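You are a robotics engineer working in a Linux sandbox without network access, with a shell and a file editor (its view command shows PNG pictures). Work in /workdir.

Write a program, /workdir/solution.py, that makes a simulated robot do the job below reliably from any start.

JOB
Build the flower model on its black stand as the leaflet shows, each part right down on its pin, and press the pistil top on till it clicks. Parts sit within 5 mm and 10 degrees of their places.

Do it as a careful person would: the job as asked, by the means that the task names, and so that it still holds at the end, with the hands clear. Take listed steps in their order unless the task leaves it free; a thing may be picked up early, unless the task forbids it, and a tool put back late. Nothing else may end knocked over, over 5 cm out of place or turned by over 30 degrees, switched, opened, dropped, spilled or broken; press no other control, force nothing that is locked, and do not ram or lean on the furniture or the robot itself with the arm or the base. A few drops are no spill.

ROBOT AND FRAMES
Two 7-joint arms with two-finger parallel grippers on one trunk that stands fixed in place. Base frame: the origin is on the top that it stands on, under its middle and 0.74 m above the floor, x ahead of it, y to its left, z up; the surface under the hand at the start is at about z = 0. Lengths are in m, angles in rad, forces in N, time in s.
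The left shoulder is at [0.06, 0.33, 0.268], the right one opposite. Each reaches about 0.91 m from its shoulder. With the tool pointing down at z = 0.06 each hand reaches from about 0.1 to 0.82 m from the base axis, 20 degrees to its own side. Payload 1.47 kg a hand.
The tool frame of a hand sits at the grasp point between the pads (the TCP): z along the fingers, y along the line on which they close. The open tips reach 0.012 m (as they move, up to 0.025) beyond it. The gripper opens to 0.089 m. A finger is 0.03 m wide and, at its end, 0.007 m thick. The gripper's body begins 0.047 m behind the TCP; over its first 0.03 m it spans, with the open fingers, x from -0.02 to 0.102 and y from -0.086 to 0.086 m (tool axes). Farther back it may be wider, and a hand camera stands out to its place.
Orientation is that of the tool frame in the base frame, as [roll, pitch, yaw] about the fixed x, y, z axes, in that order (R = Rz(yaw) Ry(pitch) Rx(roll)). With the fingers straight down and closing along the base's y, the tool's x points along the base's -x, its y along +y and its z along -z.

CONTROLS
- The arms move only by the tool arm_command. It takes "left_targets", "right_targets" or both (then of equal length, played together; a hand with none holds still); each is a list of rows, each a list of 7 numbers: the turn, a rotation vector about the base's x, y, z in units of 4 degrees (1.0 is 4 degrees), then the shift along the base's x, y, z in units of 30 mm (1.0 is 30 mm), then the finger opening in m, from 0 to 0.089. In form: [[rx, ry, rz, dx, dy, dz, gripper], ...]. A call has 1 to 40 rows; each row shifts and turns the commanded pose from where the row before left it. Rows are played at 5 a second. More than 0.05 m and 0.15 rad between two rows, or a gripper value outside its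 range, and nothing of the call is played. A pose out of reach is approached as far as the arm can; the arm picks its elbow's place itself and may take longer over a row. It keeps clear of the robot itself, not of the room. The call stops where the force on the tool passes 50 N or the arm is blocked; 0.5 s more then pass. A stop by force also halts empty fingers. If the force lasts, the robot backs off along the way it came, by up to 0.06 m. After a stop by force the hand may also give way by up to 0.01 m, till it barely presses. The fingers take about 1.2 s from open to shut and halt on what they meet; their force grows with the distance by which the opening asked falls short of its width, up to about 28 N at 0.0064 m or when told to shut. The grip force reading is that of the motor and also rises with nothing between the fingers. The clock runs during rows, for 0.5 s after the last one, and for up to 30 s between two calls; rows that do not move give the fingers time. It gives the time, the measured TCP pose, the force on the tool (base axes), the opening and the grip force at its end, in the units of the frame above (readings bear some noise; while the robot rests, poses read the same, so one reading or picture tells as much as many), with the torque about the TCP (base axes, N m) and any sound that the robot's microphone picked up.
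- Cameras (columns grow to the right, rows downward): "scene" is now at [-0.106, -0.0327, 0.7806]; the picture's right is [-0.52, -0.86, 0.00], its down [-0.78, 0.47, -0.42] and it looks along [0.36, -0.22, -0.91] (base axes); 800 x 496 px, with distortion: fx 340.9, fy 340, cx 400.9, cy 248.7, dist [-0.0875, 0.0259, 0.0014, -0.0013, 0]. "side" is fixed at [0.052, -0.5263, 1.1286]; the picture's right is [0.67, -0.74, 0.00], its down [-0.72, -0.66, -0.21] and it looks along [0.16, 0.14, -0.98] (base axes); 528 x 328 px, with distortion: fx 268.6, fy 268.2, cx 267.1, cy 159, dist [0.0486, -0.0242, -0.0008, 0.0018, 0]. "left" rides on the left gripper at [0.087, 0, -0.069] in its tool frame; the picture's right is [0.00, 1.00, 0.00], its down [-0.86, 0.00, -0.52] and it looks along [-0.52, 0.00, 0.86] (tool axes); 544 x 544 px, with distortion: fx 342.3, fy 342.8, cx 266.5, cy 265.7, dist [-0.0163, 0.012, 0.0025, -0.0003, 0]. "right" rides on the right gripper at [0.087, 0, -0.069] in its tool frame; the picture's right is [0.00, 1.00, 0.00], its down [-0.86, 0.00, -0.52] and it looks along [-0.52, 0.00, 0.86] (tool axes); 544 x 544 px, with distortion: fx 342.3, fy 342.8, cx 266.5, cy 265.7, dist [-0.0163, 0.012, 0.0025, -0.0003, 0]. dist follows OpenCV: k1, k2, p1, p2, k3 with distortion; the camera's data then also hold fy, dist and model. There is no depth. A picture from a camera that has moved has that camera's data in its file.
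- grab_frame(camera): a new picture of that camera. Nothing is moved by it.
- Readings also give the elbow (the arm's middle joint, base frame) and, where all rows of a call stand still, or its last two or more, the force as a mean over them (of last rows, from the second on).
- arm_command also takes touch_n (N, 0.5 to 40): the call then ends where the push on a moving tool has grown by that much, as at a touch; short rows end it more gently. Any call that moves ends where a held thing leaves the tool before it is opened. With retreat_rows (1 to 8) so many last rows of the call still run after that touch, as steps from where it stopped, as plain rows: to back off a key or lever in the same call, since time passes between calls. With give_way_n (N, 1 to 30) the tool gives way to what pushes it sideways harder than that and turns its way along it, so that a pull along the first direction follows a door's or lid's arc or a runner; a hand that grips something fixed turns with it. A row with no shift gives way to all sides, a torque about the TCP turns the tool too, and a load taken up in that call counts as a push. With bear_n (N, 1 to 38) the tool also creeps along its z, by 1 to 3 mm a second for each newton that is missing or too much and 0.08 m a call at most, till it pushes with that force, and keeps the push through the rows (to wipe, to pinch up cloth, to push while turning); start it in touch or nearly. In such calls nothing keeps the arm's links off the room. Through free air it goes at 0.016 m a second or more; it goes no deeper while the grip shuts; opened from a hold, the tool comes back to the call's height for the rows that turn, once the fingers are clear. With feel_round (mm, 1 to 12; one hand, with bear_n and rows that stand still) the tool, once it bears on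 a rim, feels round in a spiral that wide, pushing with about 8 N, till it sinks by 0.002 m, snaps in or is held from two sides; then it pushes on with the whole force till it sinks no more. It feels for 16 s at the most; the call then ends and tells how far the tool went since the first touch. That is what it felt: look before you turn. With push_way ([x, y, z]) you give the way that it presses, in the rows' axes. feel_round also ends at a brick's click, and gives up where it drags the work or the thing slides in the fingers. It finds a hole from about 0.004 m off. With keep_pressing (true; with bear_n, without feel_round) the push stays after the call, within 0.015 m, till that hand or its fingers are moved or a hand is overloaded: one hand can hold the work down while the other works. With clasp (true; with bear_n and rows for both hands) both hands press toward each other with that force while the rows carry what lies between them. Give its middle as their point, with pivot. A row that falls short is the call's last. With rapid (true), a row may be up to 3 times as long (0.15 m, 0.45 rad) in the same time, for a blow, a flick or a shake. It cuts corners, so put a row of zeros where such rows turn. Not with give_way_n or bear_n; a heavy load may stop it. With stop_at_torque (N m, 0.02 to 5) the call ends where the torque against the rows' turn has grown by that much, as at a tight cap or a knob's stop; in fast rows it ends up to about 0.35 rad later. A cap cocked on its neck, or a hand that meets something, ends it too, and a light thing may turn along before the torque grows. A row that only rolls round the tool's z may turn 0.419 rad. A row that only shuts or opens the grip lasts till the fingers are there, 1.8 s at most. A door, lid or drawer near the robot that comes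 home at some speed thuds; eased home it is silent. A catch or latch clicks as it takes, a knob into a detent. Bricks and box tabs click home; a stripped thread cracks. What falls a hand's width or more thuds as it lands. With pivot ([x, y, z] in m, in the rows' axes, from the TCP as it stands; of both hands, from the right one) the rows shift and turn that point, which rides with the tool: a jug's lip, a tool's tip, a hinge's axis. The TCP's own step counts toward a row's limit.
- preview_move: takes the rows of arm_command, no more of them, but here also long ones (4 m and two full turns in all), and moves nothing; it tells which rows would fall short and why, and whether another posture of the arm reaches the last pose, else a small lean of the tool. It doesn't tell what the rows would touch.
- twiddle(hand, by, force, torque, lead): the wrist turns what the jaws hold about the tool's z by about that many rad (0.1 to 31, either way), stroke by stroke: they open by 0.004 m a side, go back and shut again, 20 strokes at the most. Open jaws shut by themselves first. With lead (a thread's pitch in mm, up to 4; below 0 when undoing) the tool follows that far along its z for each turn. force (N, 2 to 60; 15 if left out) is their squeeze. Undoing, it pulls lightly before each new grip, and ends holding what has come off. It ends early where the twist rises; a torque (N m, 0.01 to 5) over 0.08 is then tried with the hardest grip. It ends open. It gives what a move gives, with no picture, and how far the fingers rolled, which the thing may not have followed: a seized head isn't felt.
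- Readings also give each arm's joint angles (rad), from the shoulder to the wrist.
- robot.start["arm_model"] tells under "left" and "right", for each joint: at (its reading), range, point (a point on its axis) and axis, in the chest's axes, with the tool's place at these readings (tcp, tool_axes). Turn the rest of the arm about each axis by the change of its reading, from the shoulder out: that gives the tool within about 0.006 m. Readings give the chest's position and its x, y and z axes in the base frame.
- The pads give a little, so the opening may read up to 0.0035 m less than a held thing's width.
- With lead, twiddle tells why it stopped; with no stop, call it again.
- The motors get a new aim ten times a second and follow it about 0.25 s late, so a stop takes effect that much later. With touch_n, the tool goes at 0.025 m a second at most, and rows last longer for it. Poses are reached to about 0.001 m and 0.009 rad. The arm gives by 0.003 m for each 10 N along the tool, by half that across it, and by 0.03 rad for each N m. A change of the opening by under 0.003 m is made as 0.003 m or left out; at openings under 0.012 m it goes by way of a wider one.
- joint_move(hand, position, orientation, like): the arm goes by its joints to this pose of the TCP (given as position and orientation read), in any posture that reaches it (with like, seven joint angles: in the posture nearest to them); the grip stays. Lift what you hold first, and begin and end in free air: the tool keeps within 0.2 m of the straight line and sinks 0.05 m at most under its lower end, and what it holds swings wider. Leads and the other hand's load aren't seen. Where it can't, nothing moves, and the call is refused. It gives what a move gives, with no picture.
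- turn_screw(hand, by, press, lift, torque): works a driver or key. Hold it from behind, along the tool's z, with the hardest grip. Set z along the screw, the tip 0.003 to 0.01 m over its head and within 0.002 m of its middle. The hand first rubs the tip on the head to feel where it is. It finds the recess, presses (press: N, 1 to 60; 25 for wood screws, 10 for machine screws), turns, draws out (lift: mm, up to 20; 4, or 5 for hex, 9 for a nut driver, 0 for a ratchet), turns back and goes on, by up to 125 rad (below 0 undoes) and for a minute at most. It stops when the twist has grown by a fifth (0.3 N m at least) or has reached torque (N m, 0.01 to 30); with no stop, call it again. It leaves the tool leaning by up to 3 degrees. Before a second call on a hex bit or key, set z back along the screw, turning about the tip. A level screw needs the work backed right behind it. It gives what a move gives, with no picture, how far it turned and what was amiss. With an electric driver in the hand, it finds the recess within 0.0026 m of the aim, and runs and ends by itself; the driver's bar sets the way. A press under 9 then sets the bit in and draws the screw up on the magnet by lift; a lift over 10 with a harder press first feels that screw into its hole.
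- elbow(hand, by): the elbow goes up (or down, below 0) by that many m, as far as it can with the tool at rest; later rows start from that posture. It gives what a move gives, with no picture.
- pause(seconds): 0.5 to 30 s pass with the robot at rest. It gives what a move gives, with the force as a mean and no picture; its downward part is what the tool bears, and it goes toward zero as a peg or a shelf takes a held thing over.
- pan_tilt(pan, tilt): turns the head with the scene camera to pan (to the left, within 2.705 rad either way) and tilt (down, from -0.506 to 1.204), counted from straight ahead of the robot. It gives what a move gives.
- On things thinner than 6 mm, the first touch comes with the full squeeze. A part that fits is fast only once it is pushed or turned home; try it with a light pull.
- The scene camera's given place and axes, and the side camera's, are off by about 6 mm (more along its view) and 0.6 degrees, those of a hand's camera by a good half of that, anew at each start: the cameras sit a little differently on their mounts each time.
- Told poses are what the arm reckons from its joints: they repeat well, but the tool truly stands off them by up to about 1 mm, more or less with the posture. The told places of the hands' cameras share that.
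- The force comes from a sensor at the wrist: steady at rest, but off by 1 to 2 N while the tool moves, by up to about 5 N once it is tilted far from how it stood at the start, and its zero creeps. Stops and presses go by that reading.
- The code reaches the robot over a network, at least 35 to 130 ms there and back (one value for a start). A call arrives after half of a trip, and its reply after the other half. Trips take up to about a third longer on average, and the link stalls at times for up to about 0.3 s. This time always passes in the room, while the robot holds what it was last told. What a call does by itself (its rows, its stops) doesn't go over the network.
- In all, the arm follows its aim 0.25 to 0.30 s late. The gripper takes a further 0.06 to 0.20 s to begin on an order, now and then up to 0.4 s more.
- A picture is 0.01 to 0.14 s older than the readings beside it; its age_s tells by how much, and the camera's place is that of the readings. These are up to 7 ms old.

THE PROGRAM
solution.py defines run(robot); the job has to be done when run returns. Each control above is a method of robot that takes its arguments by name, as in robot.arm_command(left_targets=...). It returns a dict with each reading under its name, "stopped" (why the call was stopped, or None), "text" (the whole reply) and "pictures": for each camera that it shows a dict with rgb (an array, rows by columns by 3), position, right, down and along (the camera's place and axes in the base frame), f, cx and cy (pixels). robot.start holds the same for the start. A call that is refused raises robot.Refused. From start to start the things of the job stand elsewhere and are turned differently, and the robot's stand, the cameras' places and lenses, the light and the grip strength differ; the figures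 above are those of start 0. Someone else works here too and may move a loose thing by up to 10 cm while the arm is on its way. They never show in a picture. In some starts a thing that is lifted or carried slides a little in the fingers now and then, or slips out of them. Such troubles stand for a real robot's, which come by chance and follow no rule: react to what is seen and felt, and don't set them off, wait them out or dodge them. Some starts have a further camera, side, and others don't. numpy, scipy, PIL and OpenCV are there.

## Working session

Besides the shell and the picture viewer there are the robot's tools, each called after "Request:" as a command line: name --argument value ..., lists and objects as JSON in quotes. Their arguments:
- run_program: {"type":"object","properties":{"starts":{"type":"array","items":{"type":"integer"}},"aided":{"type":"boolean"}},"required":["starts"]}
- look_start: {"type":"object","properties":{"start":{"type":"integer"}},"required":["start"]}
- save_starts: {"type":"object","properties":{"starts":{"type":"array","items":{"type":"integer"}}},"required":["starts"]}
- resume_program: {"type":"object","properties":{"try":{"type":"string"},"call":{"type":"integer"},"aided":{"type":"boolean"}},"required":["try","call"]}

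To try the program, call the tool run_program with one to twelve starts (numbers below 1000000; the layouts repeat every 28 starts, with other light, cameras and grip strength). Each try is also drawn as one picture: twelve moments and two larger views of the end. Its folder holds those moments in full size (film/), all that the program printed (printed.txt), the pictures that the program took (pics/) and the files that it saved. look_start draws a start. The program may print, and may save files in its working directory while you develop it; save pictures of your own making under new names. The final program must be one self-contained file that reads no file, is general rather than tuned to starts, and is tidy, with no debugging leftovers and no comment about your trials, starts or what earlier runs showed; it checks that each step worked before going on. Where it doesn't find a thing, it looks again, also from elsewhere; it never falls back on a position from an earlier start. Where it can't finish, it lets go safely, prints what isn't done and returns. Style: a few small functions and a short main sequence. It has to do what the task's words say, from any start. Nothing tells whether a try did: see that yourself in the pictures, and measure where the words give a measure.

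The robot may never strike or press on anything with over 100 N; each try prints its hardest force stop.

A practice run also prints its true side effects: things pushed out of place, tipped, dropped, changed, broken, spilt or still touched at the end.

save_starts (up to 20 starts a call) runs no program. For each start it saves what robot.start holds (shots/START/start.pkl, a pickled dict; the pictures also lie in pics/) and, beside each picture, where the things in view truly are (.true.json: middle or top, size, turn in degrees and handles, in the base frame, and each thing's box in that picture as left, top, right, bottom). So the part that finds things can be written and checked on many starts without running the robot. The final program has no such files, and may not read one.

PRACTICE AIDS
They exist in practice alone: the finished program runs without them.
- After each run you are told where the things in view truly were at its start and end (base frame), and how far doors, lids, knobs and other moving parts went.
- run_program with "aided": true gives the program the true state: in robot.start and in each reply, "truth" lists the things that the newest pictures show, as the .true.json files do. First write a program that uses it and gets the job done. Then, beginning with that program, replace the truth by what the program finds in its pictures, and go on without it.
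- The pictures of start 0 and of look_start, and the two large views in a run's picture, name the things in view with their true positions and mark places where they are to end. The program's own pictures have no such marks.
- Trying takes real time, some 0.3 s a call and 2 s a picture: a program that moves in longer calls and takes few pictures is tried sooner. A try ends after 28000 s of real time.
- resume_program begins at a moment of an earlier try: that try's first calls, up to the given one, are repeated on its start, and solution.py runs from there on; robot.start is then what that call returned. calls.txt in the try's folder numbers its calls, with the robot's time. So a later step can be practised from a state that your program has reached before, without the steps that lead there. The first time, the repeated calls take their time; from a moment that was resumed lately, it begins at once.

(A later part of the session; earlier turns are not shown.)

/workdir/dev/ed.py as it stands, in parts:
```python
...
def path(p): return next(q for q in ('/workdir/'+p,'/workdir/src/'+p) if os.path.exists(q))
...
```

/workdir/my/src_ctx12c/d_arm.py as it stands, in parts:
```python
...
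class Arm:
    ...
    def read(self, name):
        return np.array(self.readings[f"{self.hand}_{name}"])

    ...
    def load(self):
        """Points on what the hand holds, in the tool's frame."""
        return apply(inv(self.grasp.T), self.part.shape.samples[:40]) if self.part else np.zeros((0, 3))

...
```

View /workdir/runs/033_start94/film.png

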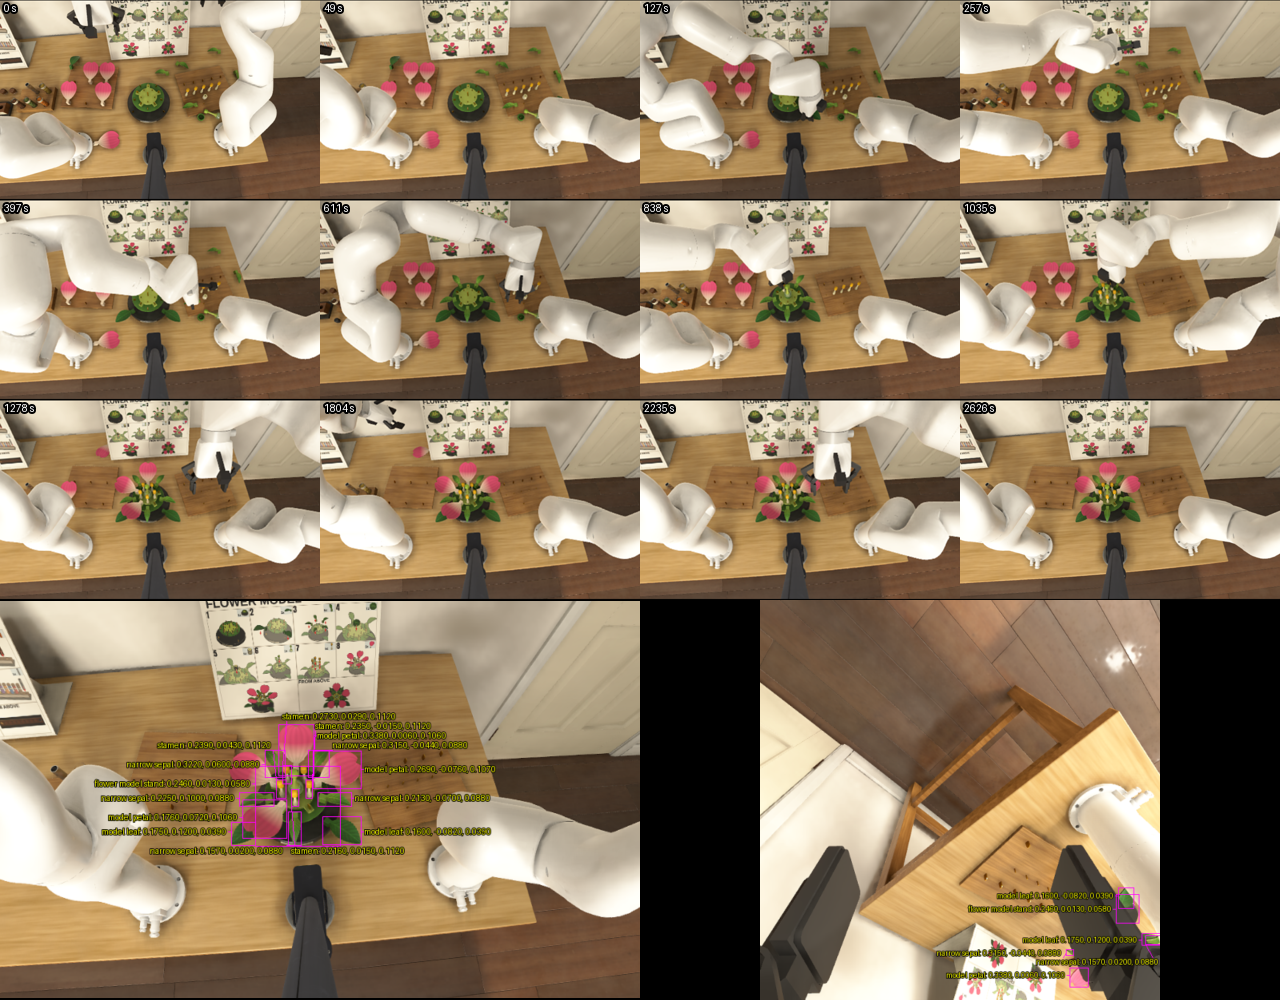

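```bash
cd /workdir; awk '$2>1250 && $2<2300 {printf "%s", substr($4,1,1); if (NR%50==0) printf " <%s@%s\n",$1,$2}' runs/033_start94/calls.txt; echo; awk '$2>1250 && $4=="arm_command" {printf "%s ",$1}' runs/033_start94/calls.txt; echo; ls runs/033_start94/pics | grep png | sort -n | tail -130 | head -60 | tr '\n' ' '; head -c 400 runs/033_start94/pics/994_right.json
```

```text
jpgjjajgjgjgjgjgjgjgjgjajjgjgjgjg <700@1296.5
jgjgjgjgjgjgjjgjjgjjgjgjagaaaaagjjgagaaaagaagajjja <750@1420.7
gjjgjjjaaaaaajagjjgjgjjjgjjjgjjjaaaaaajagjjjgjgjjg <800@1623.7
jjjaaaaaajjagjjgjjgjjjgjgjgjgjgjgjgjgjjjjgjgjgjgjg <850@1739.3
jgjgjgjjgjgjjgjjgjjgjjgjjaaaaaajagjgjjgjgjaaaaaaja <900@1906.7
gjjgjgjjgjaaaaaajagjgjjjgjgjgjgjgjgjgjgjjjjgjgjgjg <950@1989.9
jgjgjgjgjgjgjjgjjgjjjgjgjjaaaaaajagjjjgjgjgjaagaaa <1000@2104.5
aagjjjjgjjjjgjgjgjgjgjgjgjgjajjgjgjgjgjgjgjgjgjjgj <1050@2193.1
gjjgjjgjjjgjgjgjgjgjgjgjgjjjjgjgjgjgjgjgjgjgjjgjgj <1100@2281.4
jgjjg
673 691 725 727 728 729 730 731 736 738 739 740 741 743 744 746 750 758 759 760 761 762 763 765 783 784 785 786 787 788 790 804 805 806 807 808 809 812 876 877 878 879 880 881 883 893 894 895 896 897 898 900 911 912 913 914 915 916 918 977 978 979 980 981 982 984 995 996 998 999 1000 1001 1002 1029 
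1038_left.png 1042_left.png 1044_left.png 1055_left.png 1059_left.png 1061_left.png 1063_left.png 1067_left.png 1073_left.png 1079_left.png 1084_right.png 1086_right.png 1088_right.png 1090_right.png 1092_right.png 1094_right.png 1096_right.png 1098_right.png 1103_left.png 1105_left.png 1107_left.png 1109_left.png 1111_left.png 1113_left.png 1115_left.png 1117_left.png 1120_left.png 1122_left.png 1125_left.png 1128_left.png 1132_right.png 1134_right.png 1136_right.png 1138_right.png 1140_right.png 1142_right.png 1145_right.png 1147_right.png 1152_left.png 1154_left.png 1156_left.png 1158_left.png 1160_left.png 1162_left.png 1164_left.png 1166_left.png 1169_left.png 1171_left.png 1174_left.png 1177_left.png 1181_right.png 1183_right.png 1185_right.png 1187_right.png 1189_right.png 1191_right.png 1193_right.png 1195_right.png 1200_left.png 1202_left.png {"position": [0.4133, -0.8086, 0.4084], "right": [-0.8651, 0.5015, 0.0035], "down": [0.5016, 0.8651, 0.0001], "along": [-0.0031, 0.0018, -1.0], "f": 342.3, "cx": 266.5, "cy": 265.7, "fy": 342.8, "dist": [-0.0163, 0.012, 0.0025, -0.0003, 0], "model": "radial", "age_s": 0.138}
```

```bash
cd /workdir; python - <<'EOF'
import cv2,glob,numpy as np,json,os
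fs=sorted(glob.glob('runs/033_start94/pics/*.png'),key=lambda f:int(os.path.basename(f).split('_')[0]))
ks=[int(os.path.basename(f).split('_')[0]) for f in fs]
print([k for k in ks if 990<k<1070])
sel=[f for f,k in zip(fs,ks) if 1012<k<=1063][-8:]
ims=[]
for f in sel:
    im=cv2.resize(cv2.imread(f)[::-1,::-1],(400,400)); cv2.putText(im,os.path.basename(f),(3,14),0,0.5,(255,0,0),1); ims.append(im); print(f[-14:],json.load(open(f[:-3]+'json'))['position'])
cv2.imwrite('my/v94.png',np.vstack([np.hstack(ims[:4]),np.hstack(ims[4:])]))
EOF
```

```text
[994, 996, 998, 1000, 1002, 1004, 1006, 1008, 1013, 1015, 1017, 1019, 1021, 1023, 1025, 1027, 1030, 1032, 1035, 1038, 1042, 1044, 1055, 1059, 1061, 1063, 1067]
/1035_left.png [0.2463, -0.1524, 0.2714]
/1038_left.png [0.1915, 0.0131, 0.3236]
/1042_left.png [0.4716, 0.2619, 0.1785]
/1044_left.png [0.4711, 0.4439, 0.1781]
/1055_left.png [0.606, 0.3981, 0.2183]
/1059_left.png [0.4712, 0.3075, 0.1792]
/1061_left.png [0.4685, 0.3139, 0.1779]
/1063_left.png [0.5597, 0.535, 0.178]
```

View /workdir/my/v94.png

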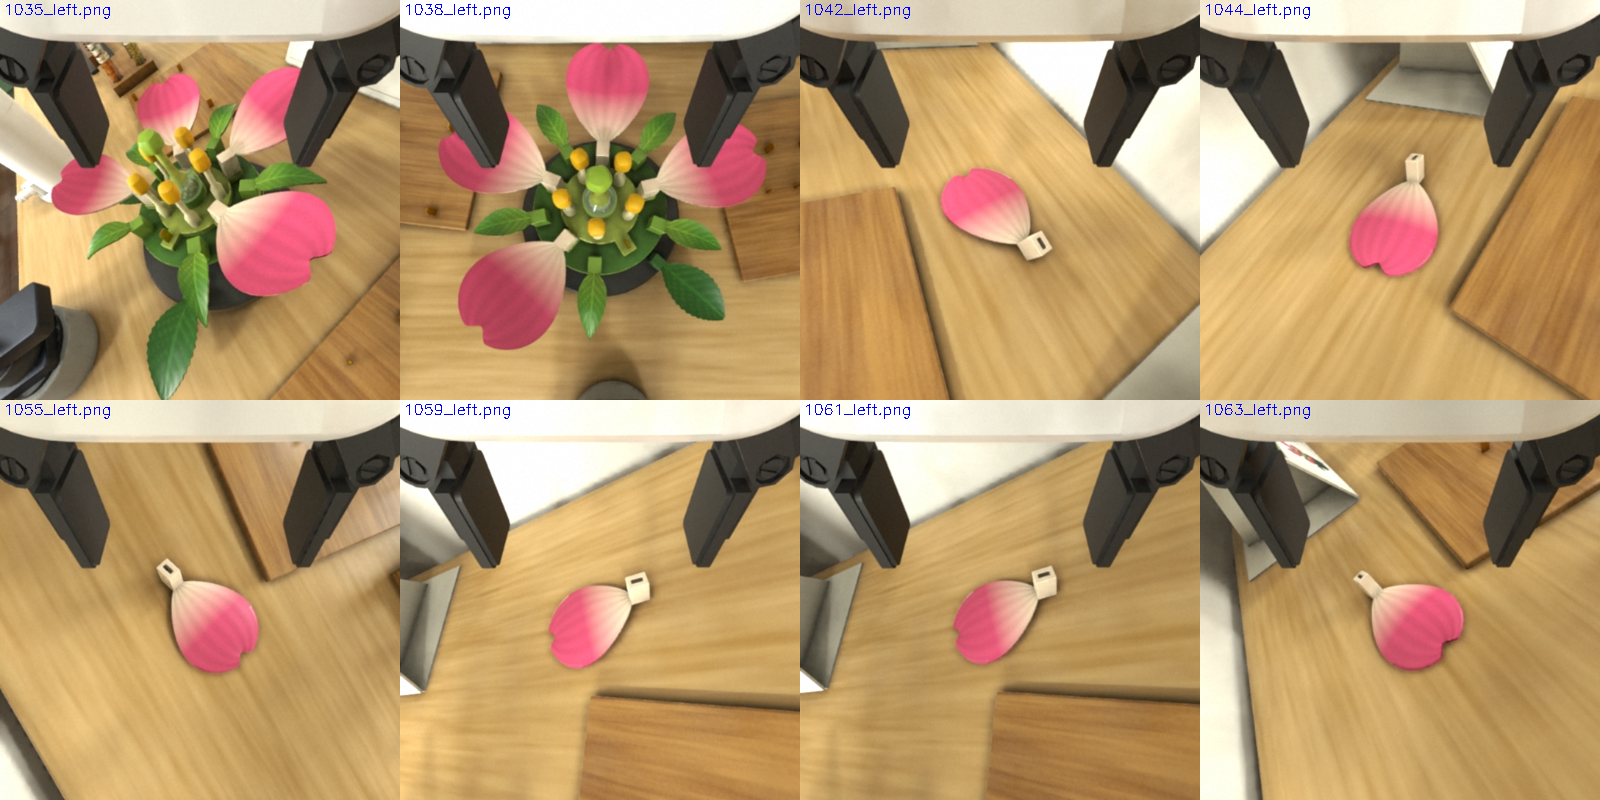

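```bash
cd /workdir; python - <<'EOF'
import cv2,numpy as np,json
ims=[]
for k in (1067,1073,1079):
    f=f'runs/033_start94/pics/{k}_left.png'; im=cv2.resize(cv2.imread(f)[::-1,::-1],(400,400)); ims.append(im); d=json.load(open(f[:-3]+'json')); print(k,d['position'],d['along'])
cv2.imwrite('my/v94b.png',np.hstack(ims))
EOF
sed -n '994,1008p' runs/033_start94/calls.txt
```

```text
1067 [0.5891, 0.2838, 0.1509] [-0.0975, 0.4197, -0.9025]
1073 [0.5909, 0.28, 0.2195] [-0.0969, 0.4198, -0.9025]
1079 [-0.0618, 0.1737, 0.2931] [0.9304, -0.0029, -0.3666]
994 2093.0 s joint_move
995 2094.8 s arm_command
996 2098.9 s arm_command
997 2099.0 s grab_frame
998 2100.4 s arm_command
999 2103.1 s arm_command
1000 2104.5 s arm_command
1001 2107.5 s arm_command
1002 2108.8 s arm_command
1003 2108.8 s grab_frame
1004 2118.6 s joint_move
1005 2120.2 s joint_move
1006 2122.1 s joint_move
1007 2124.4 s joint_move
1008 2124.4 s grab_frame
```

View /workdir/my/v94b.png

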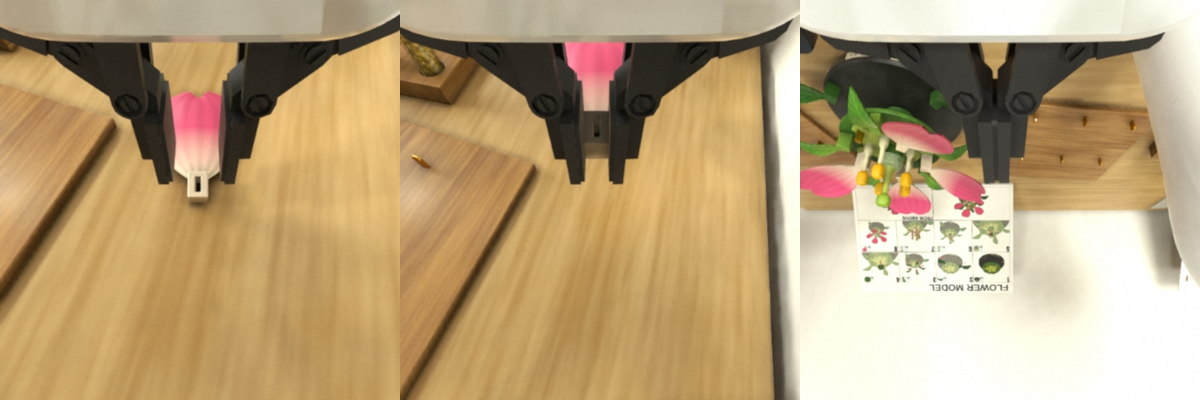

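Request:
run_program --starts '[97,100,103]'

```text
start 97: the program ran to its end; ended at 1981 s after 1037 calls; force stops 0; side effects: none; picture: runs/034_start97/film.png
truly, at the start (base frame, m): flower model stand middle [0.315, 0.04, 0.058], turned -90.0 degrees; model leaf middle [0.409, 0.448, 0.014], turned 143.0 degrees; model leaf middle [0.182, -0.258, 0.014], turned 166.0 degrees; narrow sepal middle [0.139, 0.058, 0.01], turned -170.0 degrees; model petal middle [0.276, 0.424, 0.036], turned -10.0 degrees; stamen middle [0.278, -0.112, 0.042], turned -96.0 degrees; narrow sepal middle [0.454, 0.009, 0.01], turned -97.0 degrees; model petal middle [0.262, 0.343, 0.036], turned -10.0 degrees; stamen middle [0.274, -0.15, 0.042], turned -96.0 degrees; narrow sepal middle [0.421, -0.218, 0.016], turned 0.0 degrees; model petal middle [0.248, 0.261, 0.036], turned -10.0 degrees; stamen middle [0.27, -0.189, 0.042], turned -96.0 degrees; narrow sepal middle [0.473, -0.319, 0.01], turned 25.0 degrees; model petal middle [0.375, 0.323, 0.036], turned -10.0 degrees; stamen middle [0.266, -0.228, 0.042], turned -96.0 degrees; narrow sepal middle [0.36, -0.292, 0.019], turned -26.0 degrees
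truly, at the end (base frame, m): flower model stand middle [0.315, 0.04, 0.058], turned -90.0 degrees; model leaf middle [0.236, -0.061, 0.039], turned -128.0 degrees; model leaf middle [0.236, 0.141, 0.039], turned 128.0 degrees; narrow sepal middle [0.288, 0.125, 0.088], turned 108.0 degrees; model petal middle [0.344, -0.047, 0.107], turned -72.0 degrees; stamen middle [0.34, 0.022, 0.112], turned -85.0 degrees; narrow sepal middle [0.387, 0.093, 0.088], turned 36.0 degrees; model petal middle [0.241, -0.013, 0.107], turned -144.0 degrees; stamen middle [0.34, 0.058, 0.112], turned 93.0 degrees; narrow sepal middle [0.226, 0.04, 0.088], turned 180.0 degrees; model petal middle [0.343, 0.127, 0.107], turned 72.0 degrees; stamen middle [0.306, 0.069, 0.112], turned 163.0 degrees; narrow sepal middle [0.388, -0.012, 0.088], turned -36.0 degrees; model petal middle [0.241, 0.094, 0.107], turned 144.0 degrees; stamen middle [0.284, 0.04, 0.112], turned -151.0 degrees; narrow sepal middle [0.288, -0.045, 0.088], turned -108.0 degrees

start 100: the program ran to its end; ended at 1661 s after 872 calls; force stops 0; side effects: none; picture: runs/034_start100/film.png
truly, at the start (base frame, m): flower model stand middle [0.319, -0.246, 0.058], turned -94.0 degrees; model leaf middle [0.324, 0.144, 0.014], turned 8.0 degrees; model leaf middle [0.283, -0.633, 0.029], turned 0.0 degrees; narrow sepal middle [0.469, -0.164, 0.01], turned 106.0 degrees; model petal middle [0.143, 0.108, 0.036], turned 3.0 degrees; stamen middle [0.323, -0.441, 0.042], turned -90.0 degrees; narrow sepal middle [0.42, -0.41, 0.014], turned -58.0 degrees; model petal middle [0.148, 0.025, 0.036], turned 3.0 degrees; narrow sepal middle [0.242, -0.392, 0.01], turned 7.0 degrees;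 model petal middle [0.152, -0.058, 0.036], turned 3.0 degrees; stamen middle [0.323, -0.519, 0.042], turned -90.0 degrees; narrow sepal middle [0.095, -0.597, 0.01], turned 176.0 degrees; model petal middle [0.262, 0.031, 0.036], turned 3.0 degrees; stamen middle [0.323, -0.558, 0.042], turned -90.0 degrees; narrow sepal middle [0.428, -0.677, 0.013], turned 34.0 degrees; model petal middle [0.267, -0.052, 0.036], turned 3.0 degrees
truly, at the end (base frame, m): flower model stand middle [0.319, -0.246, 0.058], turned -93.0 degrees; model leaf middle [0.246, -0.14, 0.039], turned 125.0 degrees; model leaf middle [0.234, -0.342, 0.039], turned -131.0 degrees; narrow sepal middle [0.394, -0.198, 0.088], turned 33.0 degrees; model petal middle [0.343, -0.334, 0.107], turned -75.0 degrees; stamen middle [0.345, -0.229, 0.112], turned 82.0 degrees; narrow sepal middle [0.296, -0.159, 0.088], turned 105.0 degrees; model petal middle [0.241, -0.294, 0.107], turned -147.0 degrees; stamen middle [0.311, -0.216, 0.112], turned 161.0 degrees; narrow sepal middle [0.23, -0.24, 0.088], turned 177.0 degrees; model petal middle [0.352, -0.16, 0.107], turned 68.0 degrees; stamen middle [0.288, -0.243, 0.112], turned -138.0 degrees; narrow sepal middle [0.286, -0.329, 0.088], turned -111.0 degrees; model petal middle [0.248, -0.187, 0.106], turned 140.0 degrees; stamen middle [0.308, -0.274, 0.112], turned -67.0 degrees; narrow sepal middle [0.388, -0.302, 0.088], turned -39.0 degrees

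start 103: the program ran to its end; ended at 1424 s after 759 calls; force stops 0; side effects: none; picture: runs/034_start103/film.png
truly, at the start (base frame, m): flower model stand middle [0.352, 0.071, 0.058], turned 90.0 degrees; model leaf middle [0.446, 0.461, 0.014], turned 72.0 degrees; model leaf middle [0.271, -0.384, 0.013], turned 48.0 degrees; narrow sepal middle [0.109, -0.022, 0.01], turned 139.0 degrees; model petal middle [0.297, 0.407, 0.036], turned 0.0 degrees; stamen middle [0.33, -0.133, 0.042], turned -86.0 degrees; narrow sepal middle [0.457, -0.135, 0.016], turned -57.0 degrees; model petal middle [0.297, 0.324, 0.036], turned 0.0 degrees; stamen middle [0.333, -0.172, 0.042], turned -86.0 degrees; narrow sepal middle [0.421, -0.298, 0.02], turned 95.0 degrees; model petal middle [0.296, 0.241, 0.036], turned 0.0 degrees; stamen middle [0.336, -0.211, 0.042], turned -86.0 degrees; narrow sepal middle [0.38, -0.404, 0.01], turned -5.0 degrees; model petal middle [0.411, 0.324, 0.036], turned 0.0 degrees; stamen middle [0.339, -0.249, 0.042], turned -86.0 degrees; narrow sepal middle [0.157, -0.272, 0.01], turned -115.0 degrees
truly, at the end (base frame, m): flower model stand middle [0.352, 0.071, 0.058], turned 90.0 degrees; model leaf middle [0.431, 0.173, 0.039], turned 52.0 degrees; model leaf middle [0.432, -0.029, 0.039], turned -52.0 degrees; narrow sepal middle [0.381, -0.013, 0.088], turned -72.0 degrees; model petal middle [0.426, 0.126, 0.107], turned 36.0 degrees; stamen middle [0.328, 0.053, 0.112], turned -89.0 degrees; narrow sepal middle [0.28, 0.019, 0.088], turned -144.0 degrees; model petal middle [0.324, -0.016, 0.107], turned -108.0 degrees; stamen middle [0.362, 0.042, 0.112], turned -16.0 degrees; narrow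 sepal middle [0.442, 0.072, 0.088], turned 0.0 degrees; model petal middle [0.324, 0.158, 0.107], turned 108.0 degrees; stamen middle [0.383, 0.071, 0.112], turned 53.0 degrees; narrow sepal middle [0.28, 0.124, 0.088], turned 144.0 degrees; model petal middle [0.427, 0.018, 0.107], turned -36.0 degrees; stamen middle [0.362, 0.101, 0.112], turned 122.0 degrees; narrow sepal middle [0.38, 0.156, 0.088], turned 72.0 degrees
```

```bash
cd /workdir; python - <<'EOF'
import cv2,glob,numpy as np,os,json
ims=[]
for d in sorted(glob.glob('runs/03[34]_start*')):
    fs=sorted(glob.glob(d+'/pics/*.png'),key=lambda f:int(os.path.basename(f).split('_')[0]))
    f=max(fs[-4:],key=lambda f:json.load(open(f[:-3]+'json'))['along'][2])
    im=cv2.resize(cv2.imread(f)[::-1,::-1],(420,420)); cv2.putText(im,d[9:],(3,16),0,0.6,(255,0,0),2); ims.append(im)
    print(d,repr(open(d+'/printed.txt').read()),'pauses',open(d+'/calls.txt').read().count('pause'))
cv2.imwrite('my/ends.png',np.vstack([np.hstack(ims[:4]),np.hstack(ims[4:8])]))
EOF
```

```text
runs/033_start106 '' pauses 1
runs/033_start85 '' pauses 5
runs/033_start88 '' pauses 0
runs/033_start91 '' pauses 0
runs/033_start94 'Not done: 1 of the petal parts.\n' pauses 1
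runs/034_start100 '' pauses 1
runs/034_start103 '' pauses 0
runs/034_start97 '' pauses 1
```

View /workdir/my/ends.png

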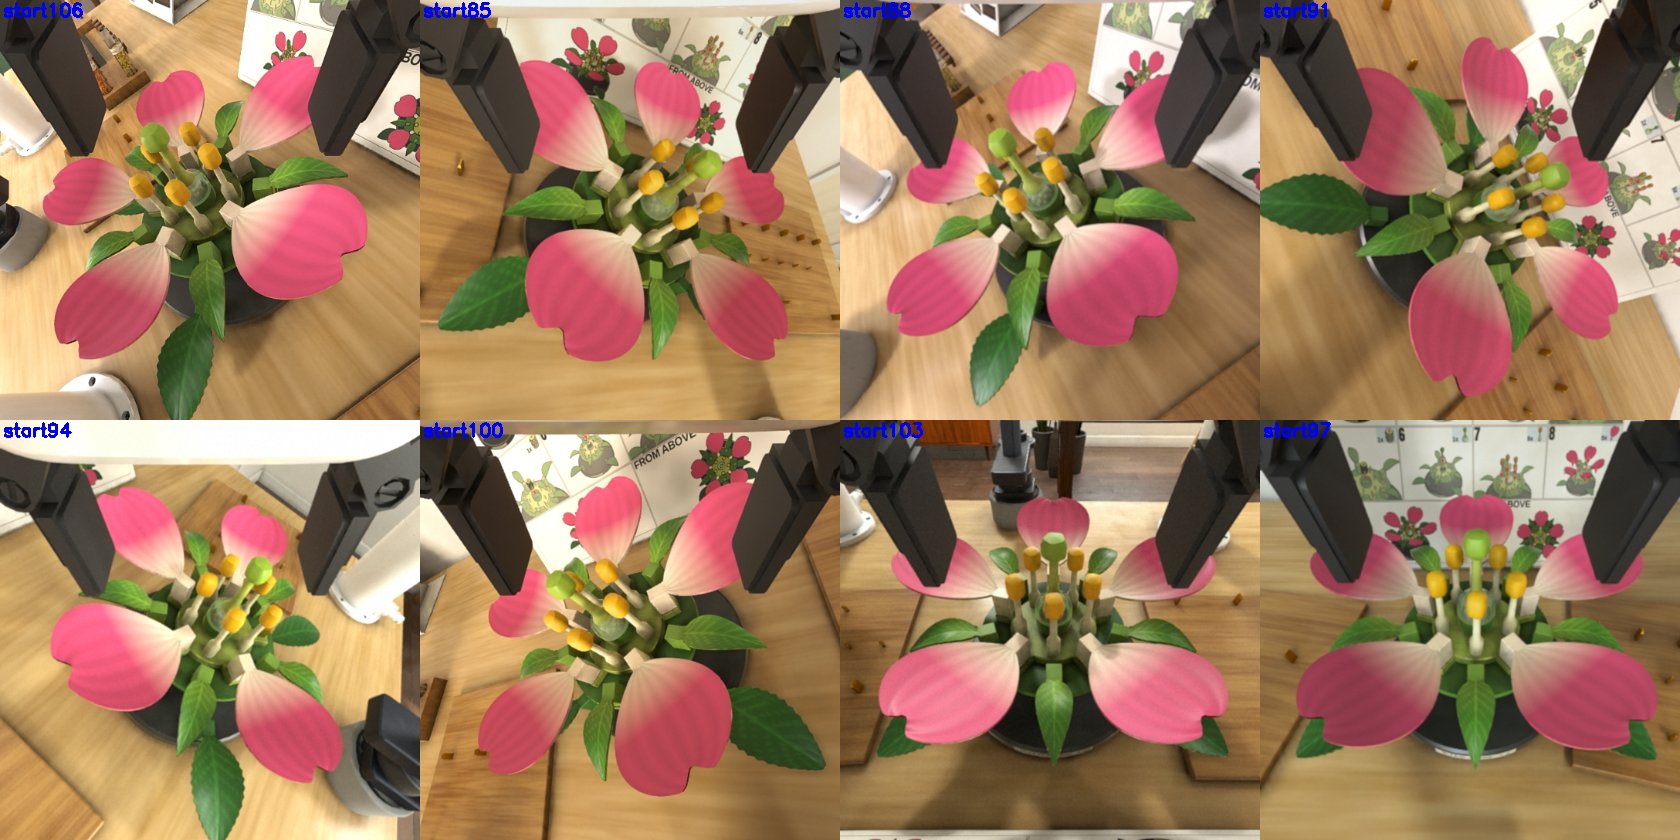

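Request:
run_program --starts '[107]'

```text
start 107: the program ran to its end; ended at 1352 s after 752 calls; force stops 0; side effects: none; picture: runs/035_start107/film.png
truly, at the start (base frame, m): flower model stand middle [0.347, -0.097, 0.058], turned -91.0 degrees; model leaf middle [0.442, 0.39, 0.013], turned -151.0 degrees; model leaf middle [0.283, -0.433, 0.029], turned 0.0 degrees; narrow sepal middle [0.105, -0.468, 0.01], turned -139.0 degrees; model petal middle [0.263, 0.345, 0.036], turned -6.0 degrees; stamen middle [0.323, -0.241, 0.042], turned -90.0 degrees; narrow sepal middle [0.079, -0.195, 0.01], turned 62.0 degrees; model petal middle [0.255, 0.262, 0.036], turned -6.0 degrees; stamen middle [0.323, -0.28, 0.042], turned -90.0 degrees; narrow sepal middle [0.544, -0.436, 0.01], turned 82.0 degrees; model petal middle [0.192, 0.163, 0.012], turned -175.0 degrees; stamen middle [0.323, -0.319, 0.042], turned -90.0 degrees; narrow sepal middle [0.385, -0.427, 0.02], turned -10.0 degrees; model petal middle [0.134, -0.076, 0.005], turned -86.0 degrees; stamen middle [0.323, -0.358, 0.042], turned -90.0 degrees; narrow sepal middle [0.262, -0.295, 0.02], turned -177.0 degrees
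truly, at the end (base frame, m): flower model stand middle [0.347, -0.097, 0.058], turned -91.0 degrees; model leaf middle [0.27, 0.006, 0.039], turned 127.0 degrees; model leaf middle [0.266, -0.197, 0.039], turned -129.0 degrees; narrow sepal middle [0.419, -0.15, 0.088], turned -37.0 degrees; model petal middle [0.272, -0.149, 0.107], turned -145.0 degrees; stamen middle [0.373, -0.079, 0.112], turned 41.0 degrees; narrow sepal middle [0.321, -0.011, 0.088], turned 107.0 degrees; model petal middle [0.377, -0.01, 0.107], turned 71.0 degrees; stamen middle [0.338, -0.067, 0.112], turned 157.0 degrees; narrow sepal middle [0.318, -0.181, 0.088], turned -109.0 degrees; model petal middle [0.439, -0.098, 0.106], turned -1.0 degrees; stamen middle [0.316, -0.096, 0.112], turned -127.0 degrees; narrow sepal middle [0.258, -0.095, 0.088], turned 179.0 degrees; model petal middle [0.374, -0.184, 0.107], turned -73.0 degrees; stamen middle [0.337, -0.126, 0.112], turned -62.0 degrees; narrow sepal middle [0.42, -0.045, 0.088], turned 35.0 degrees
```

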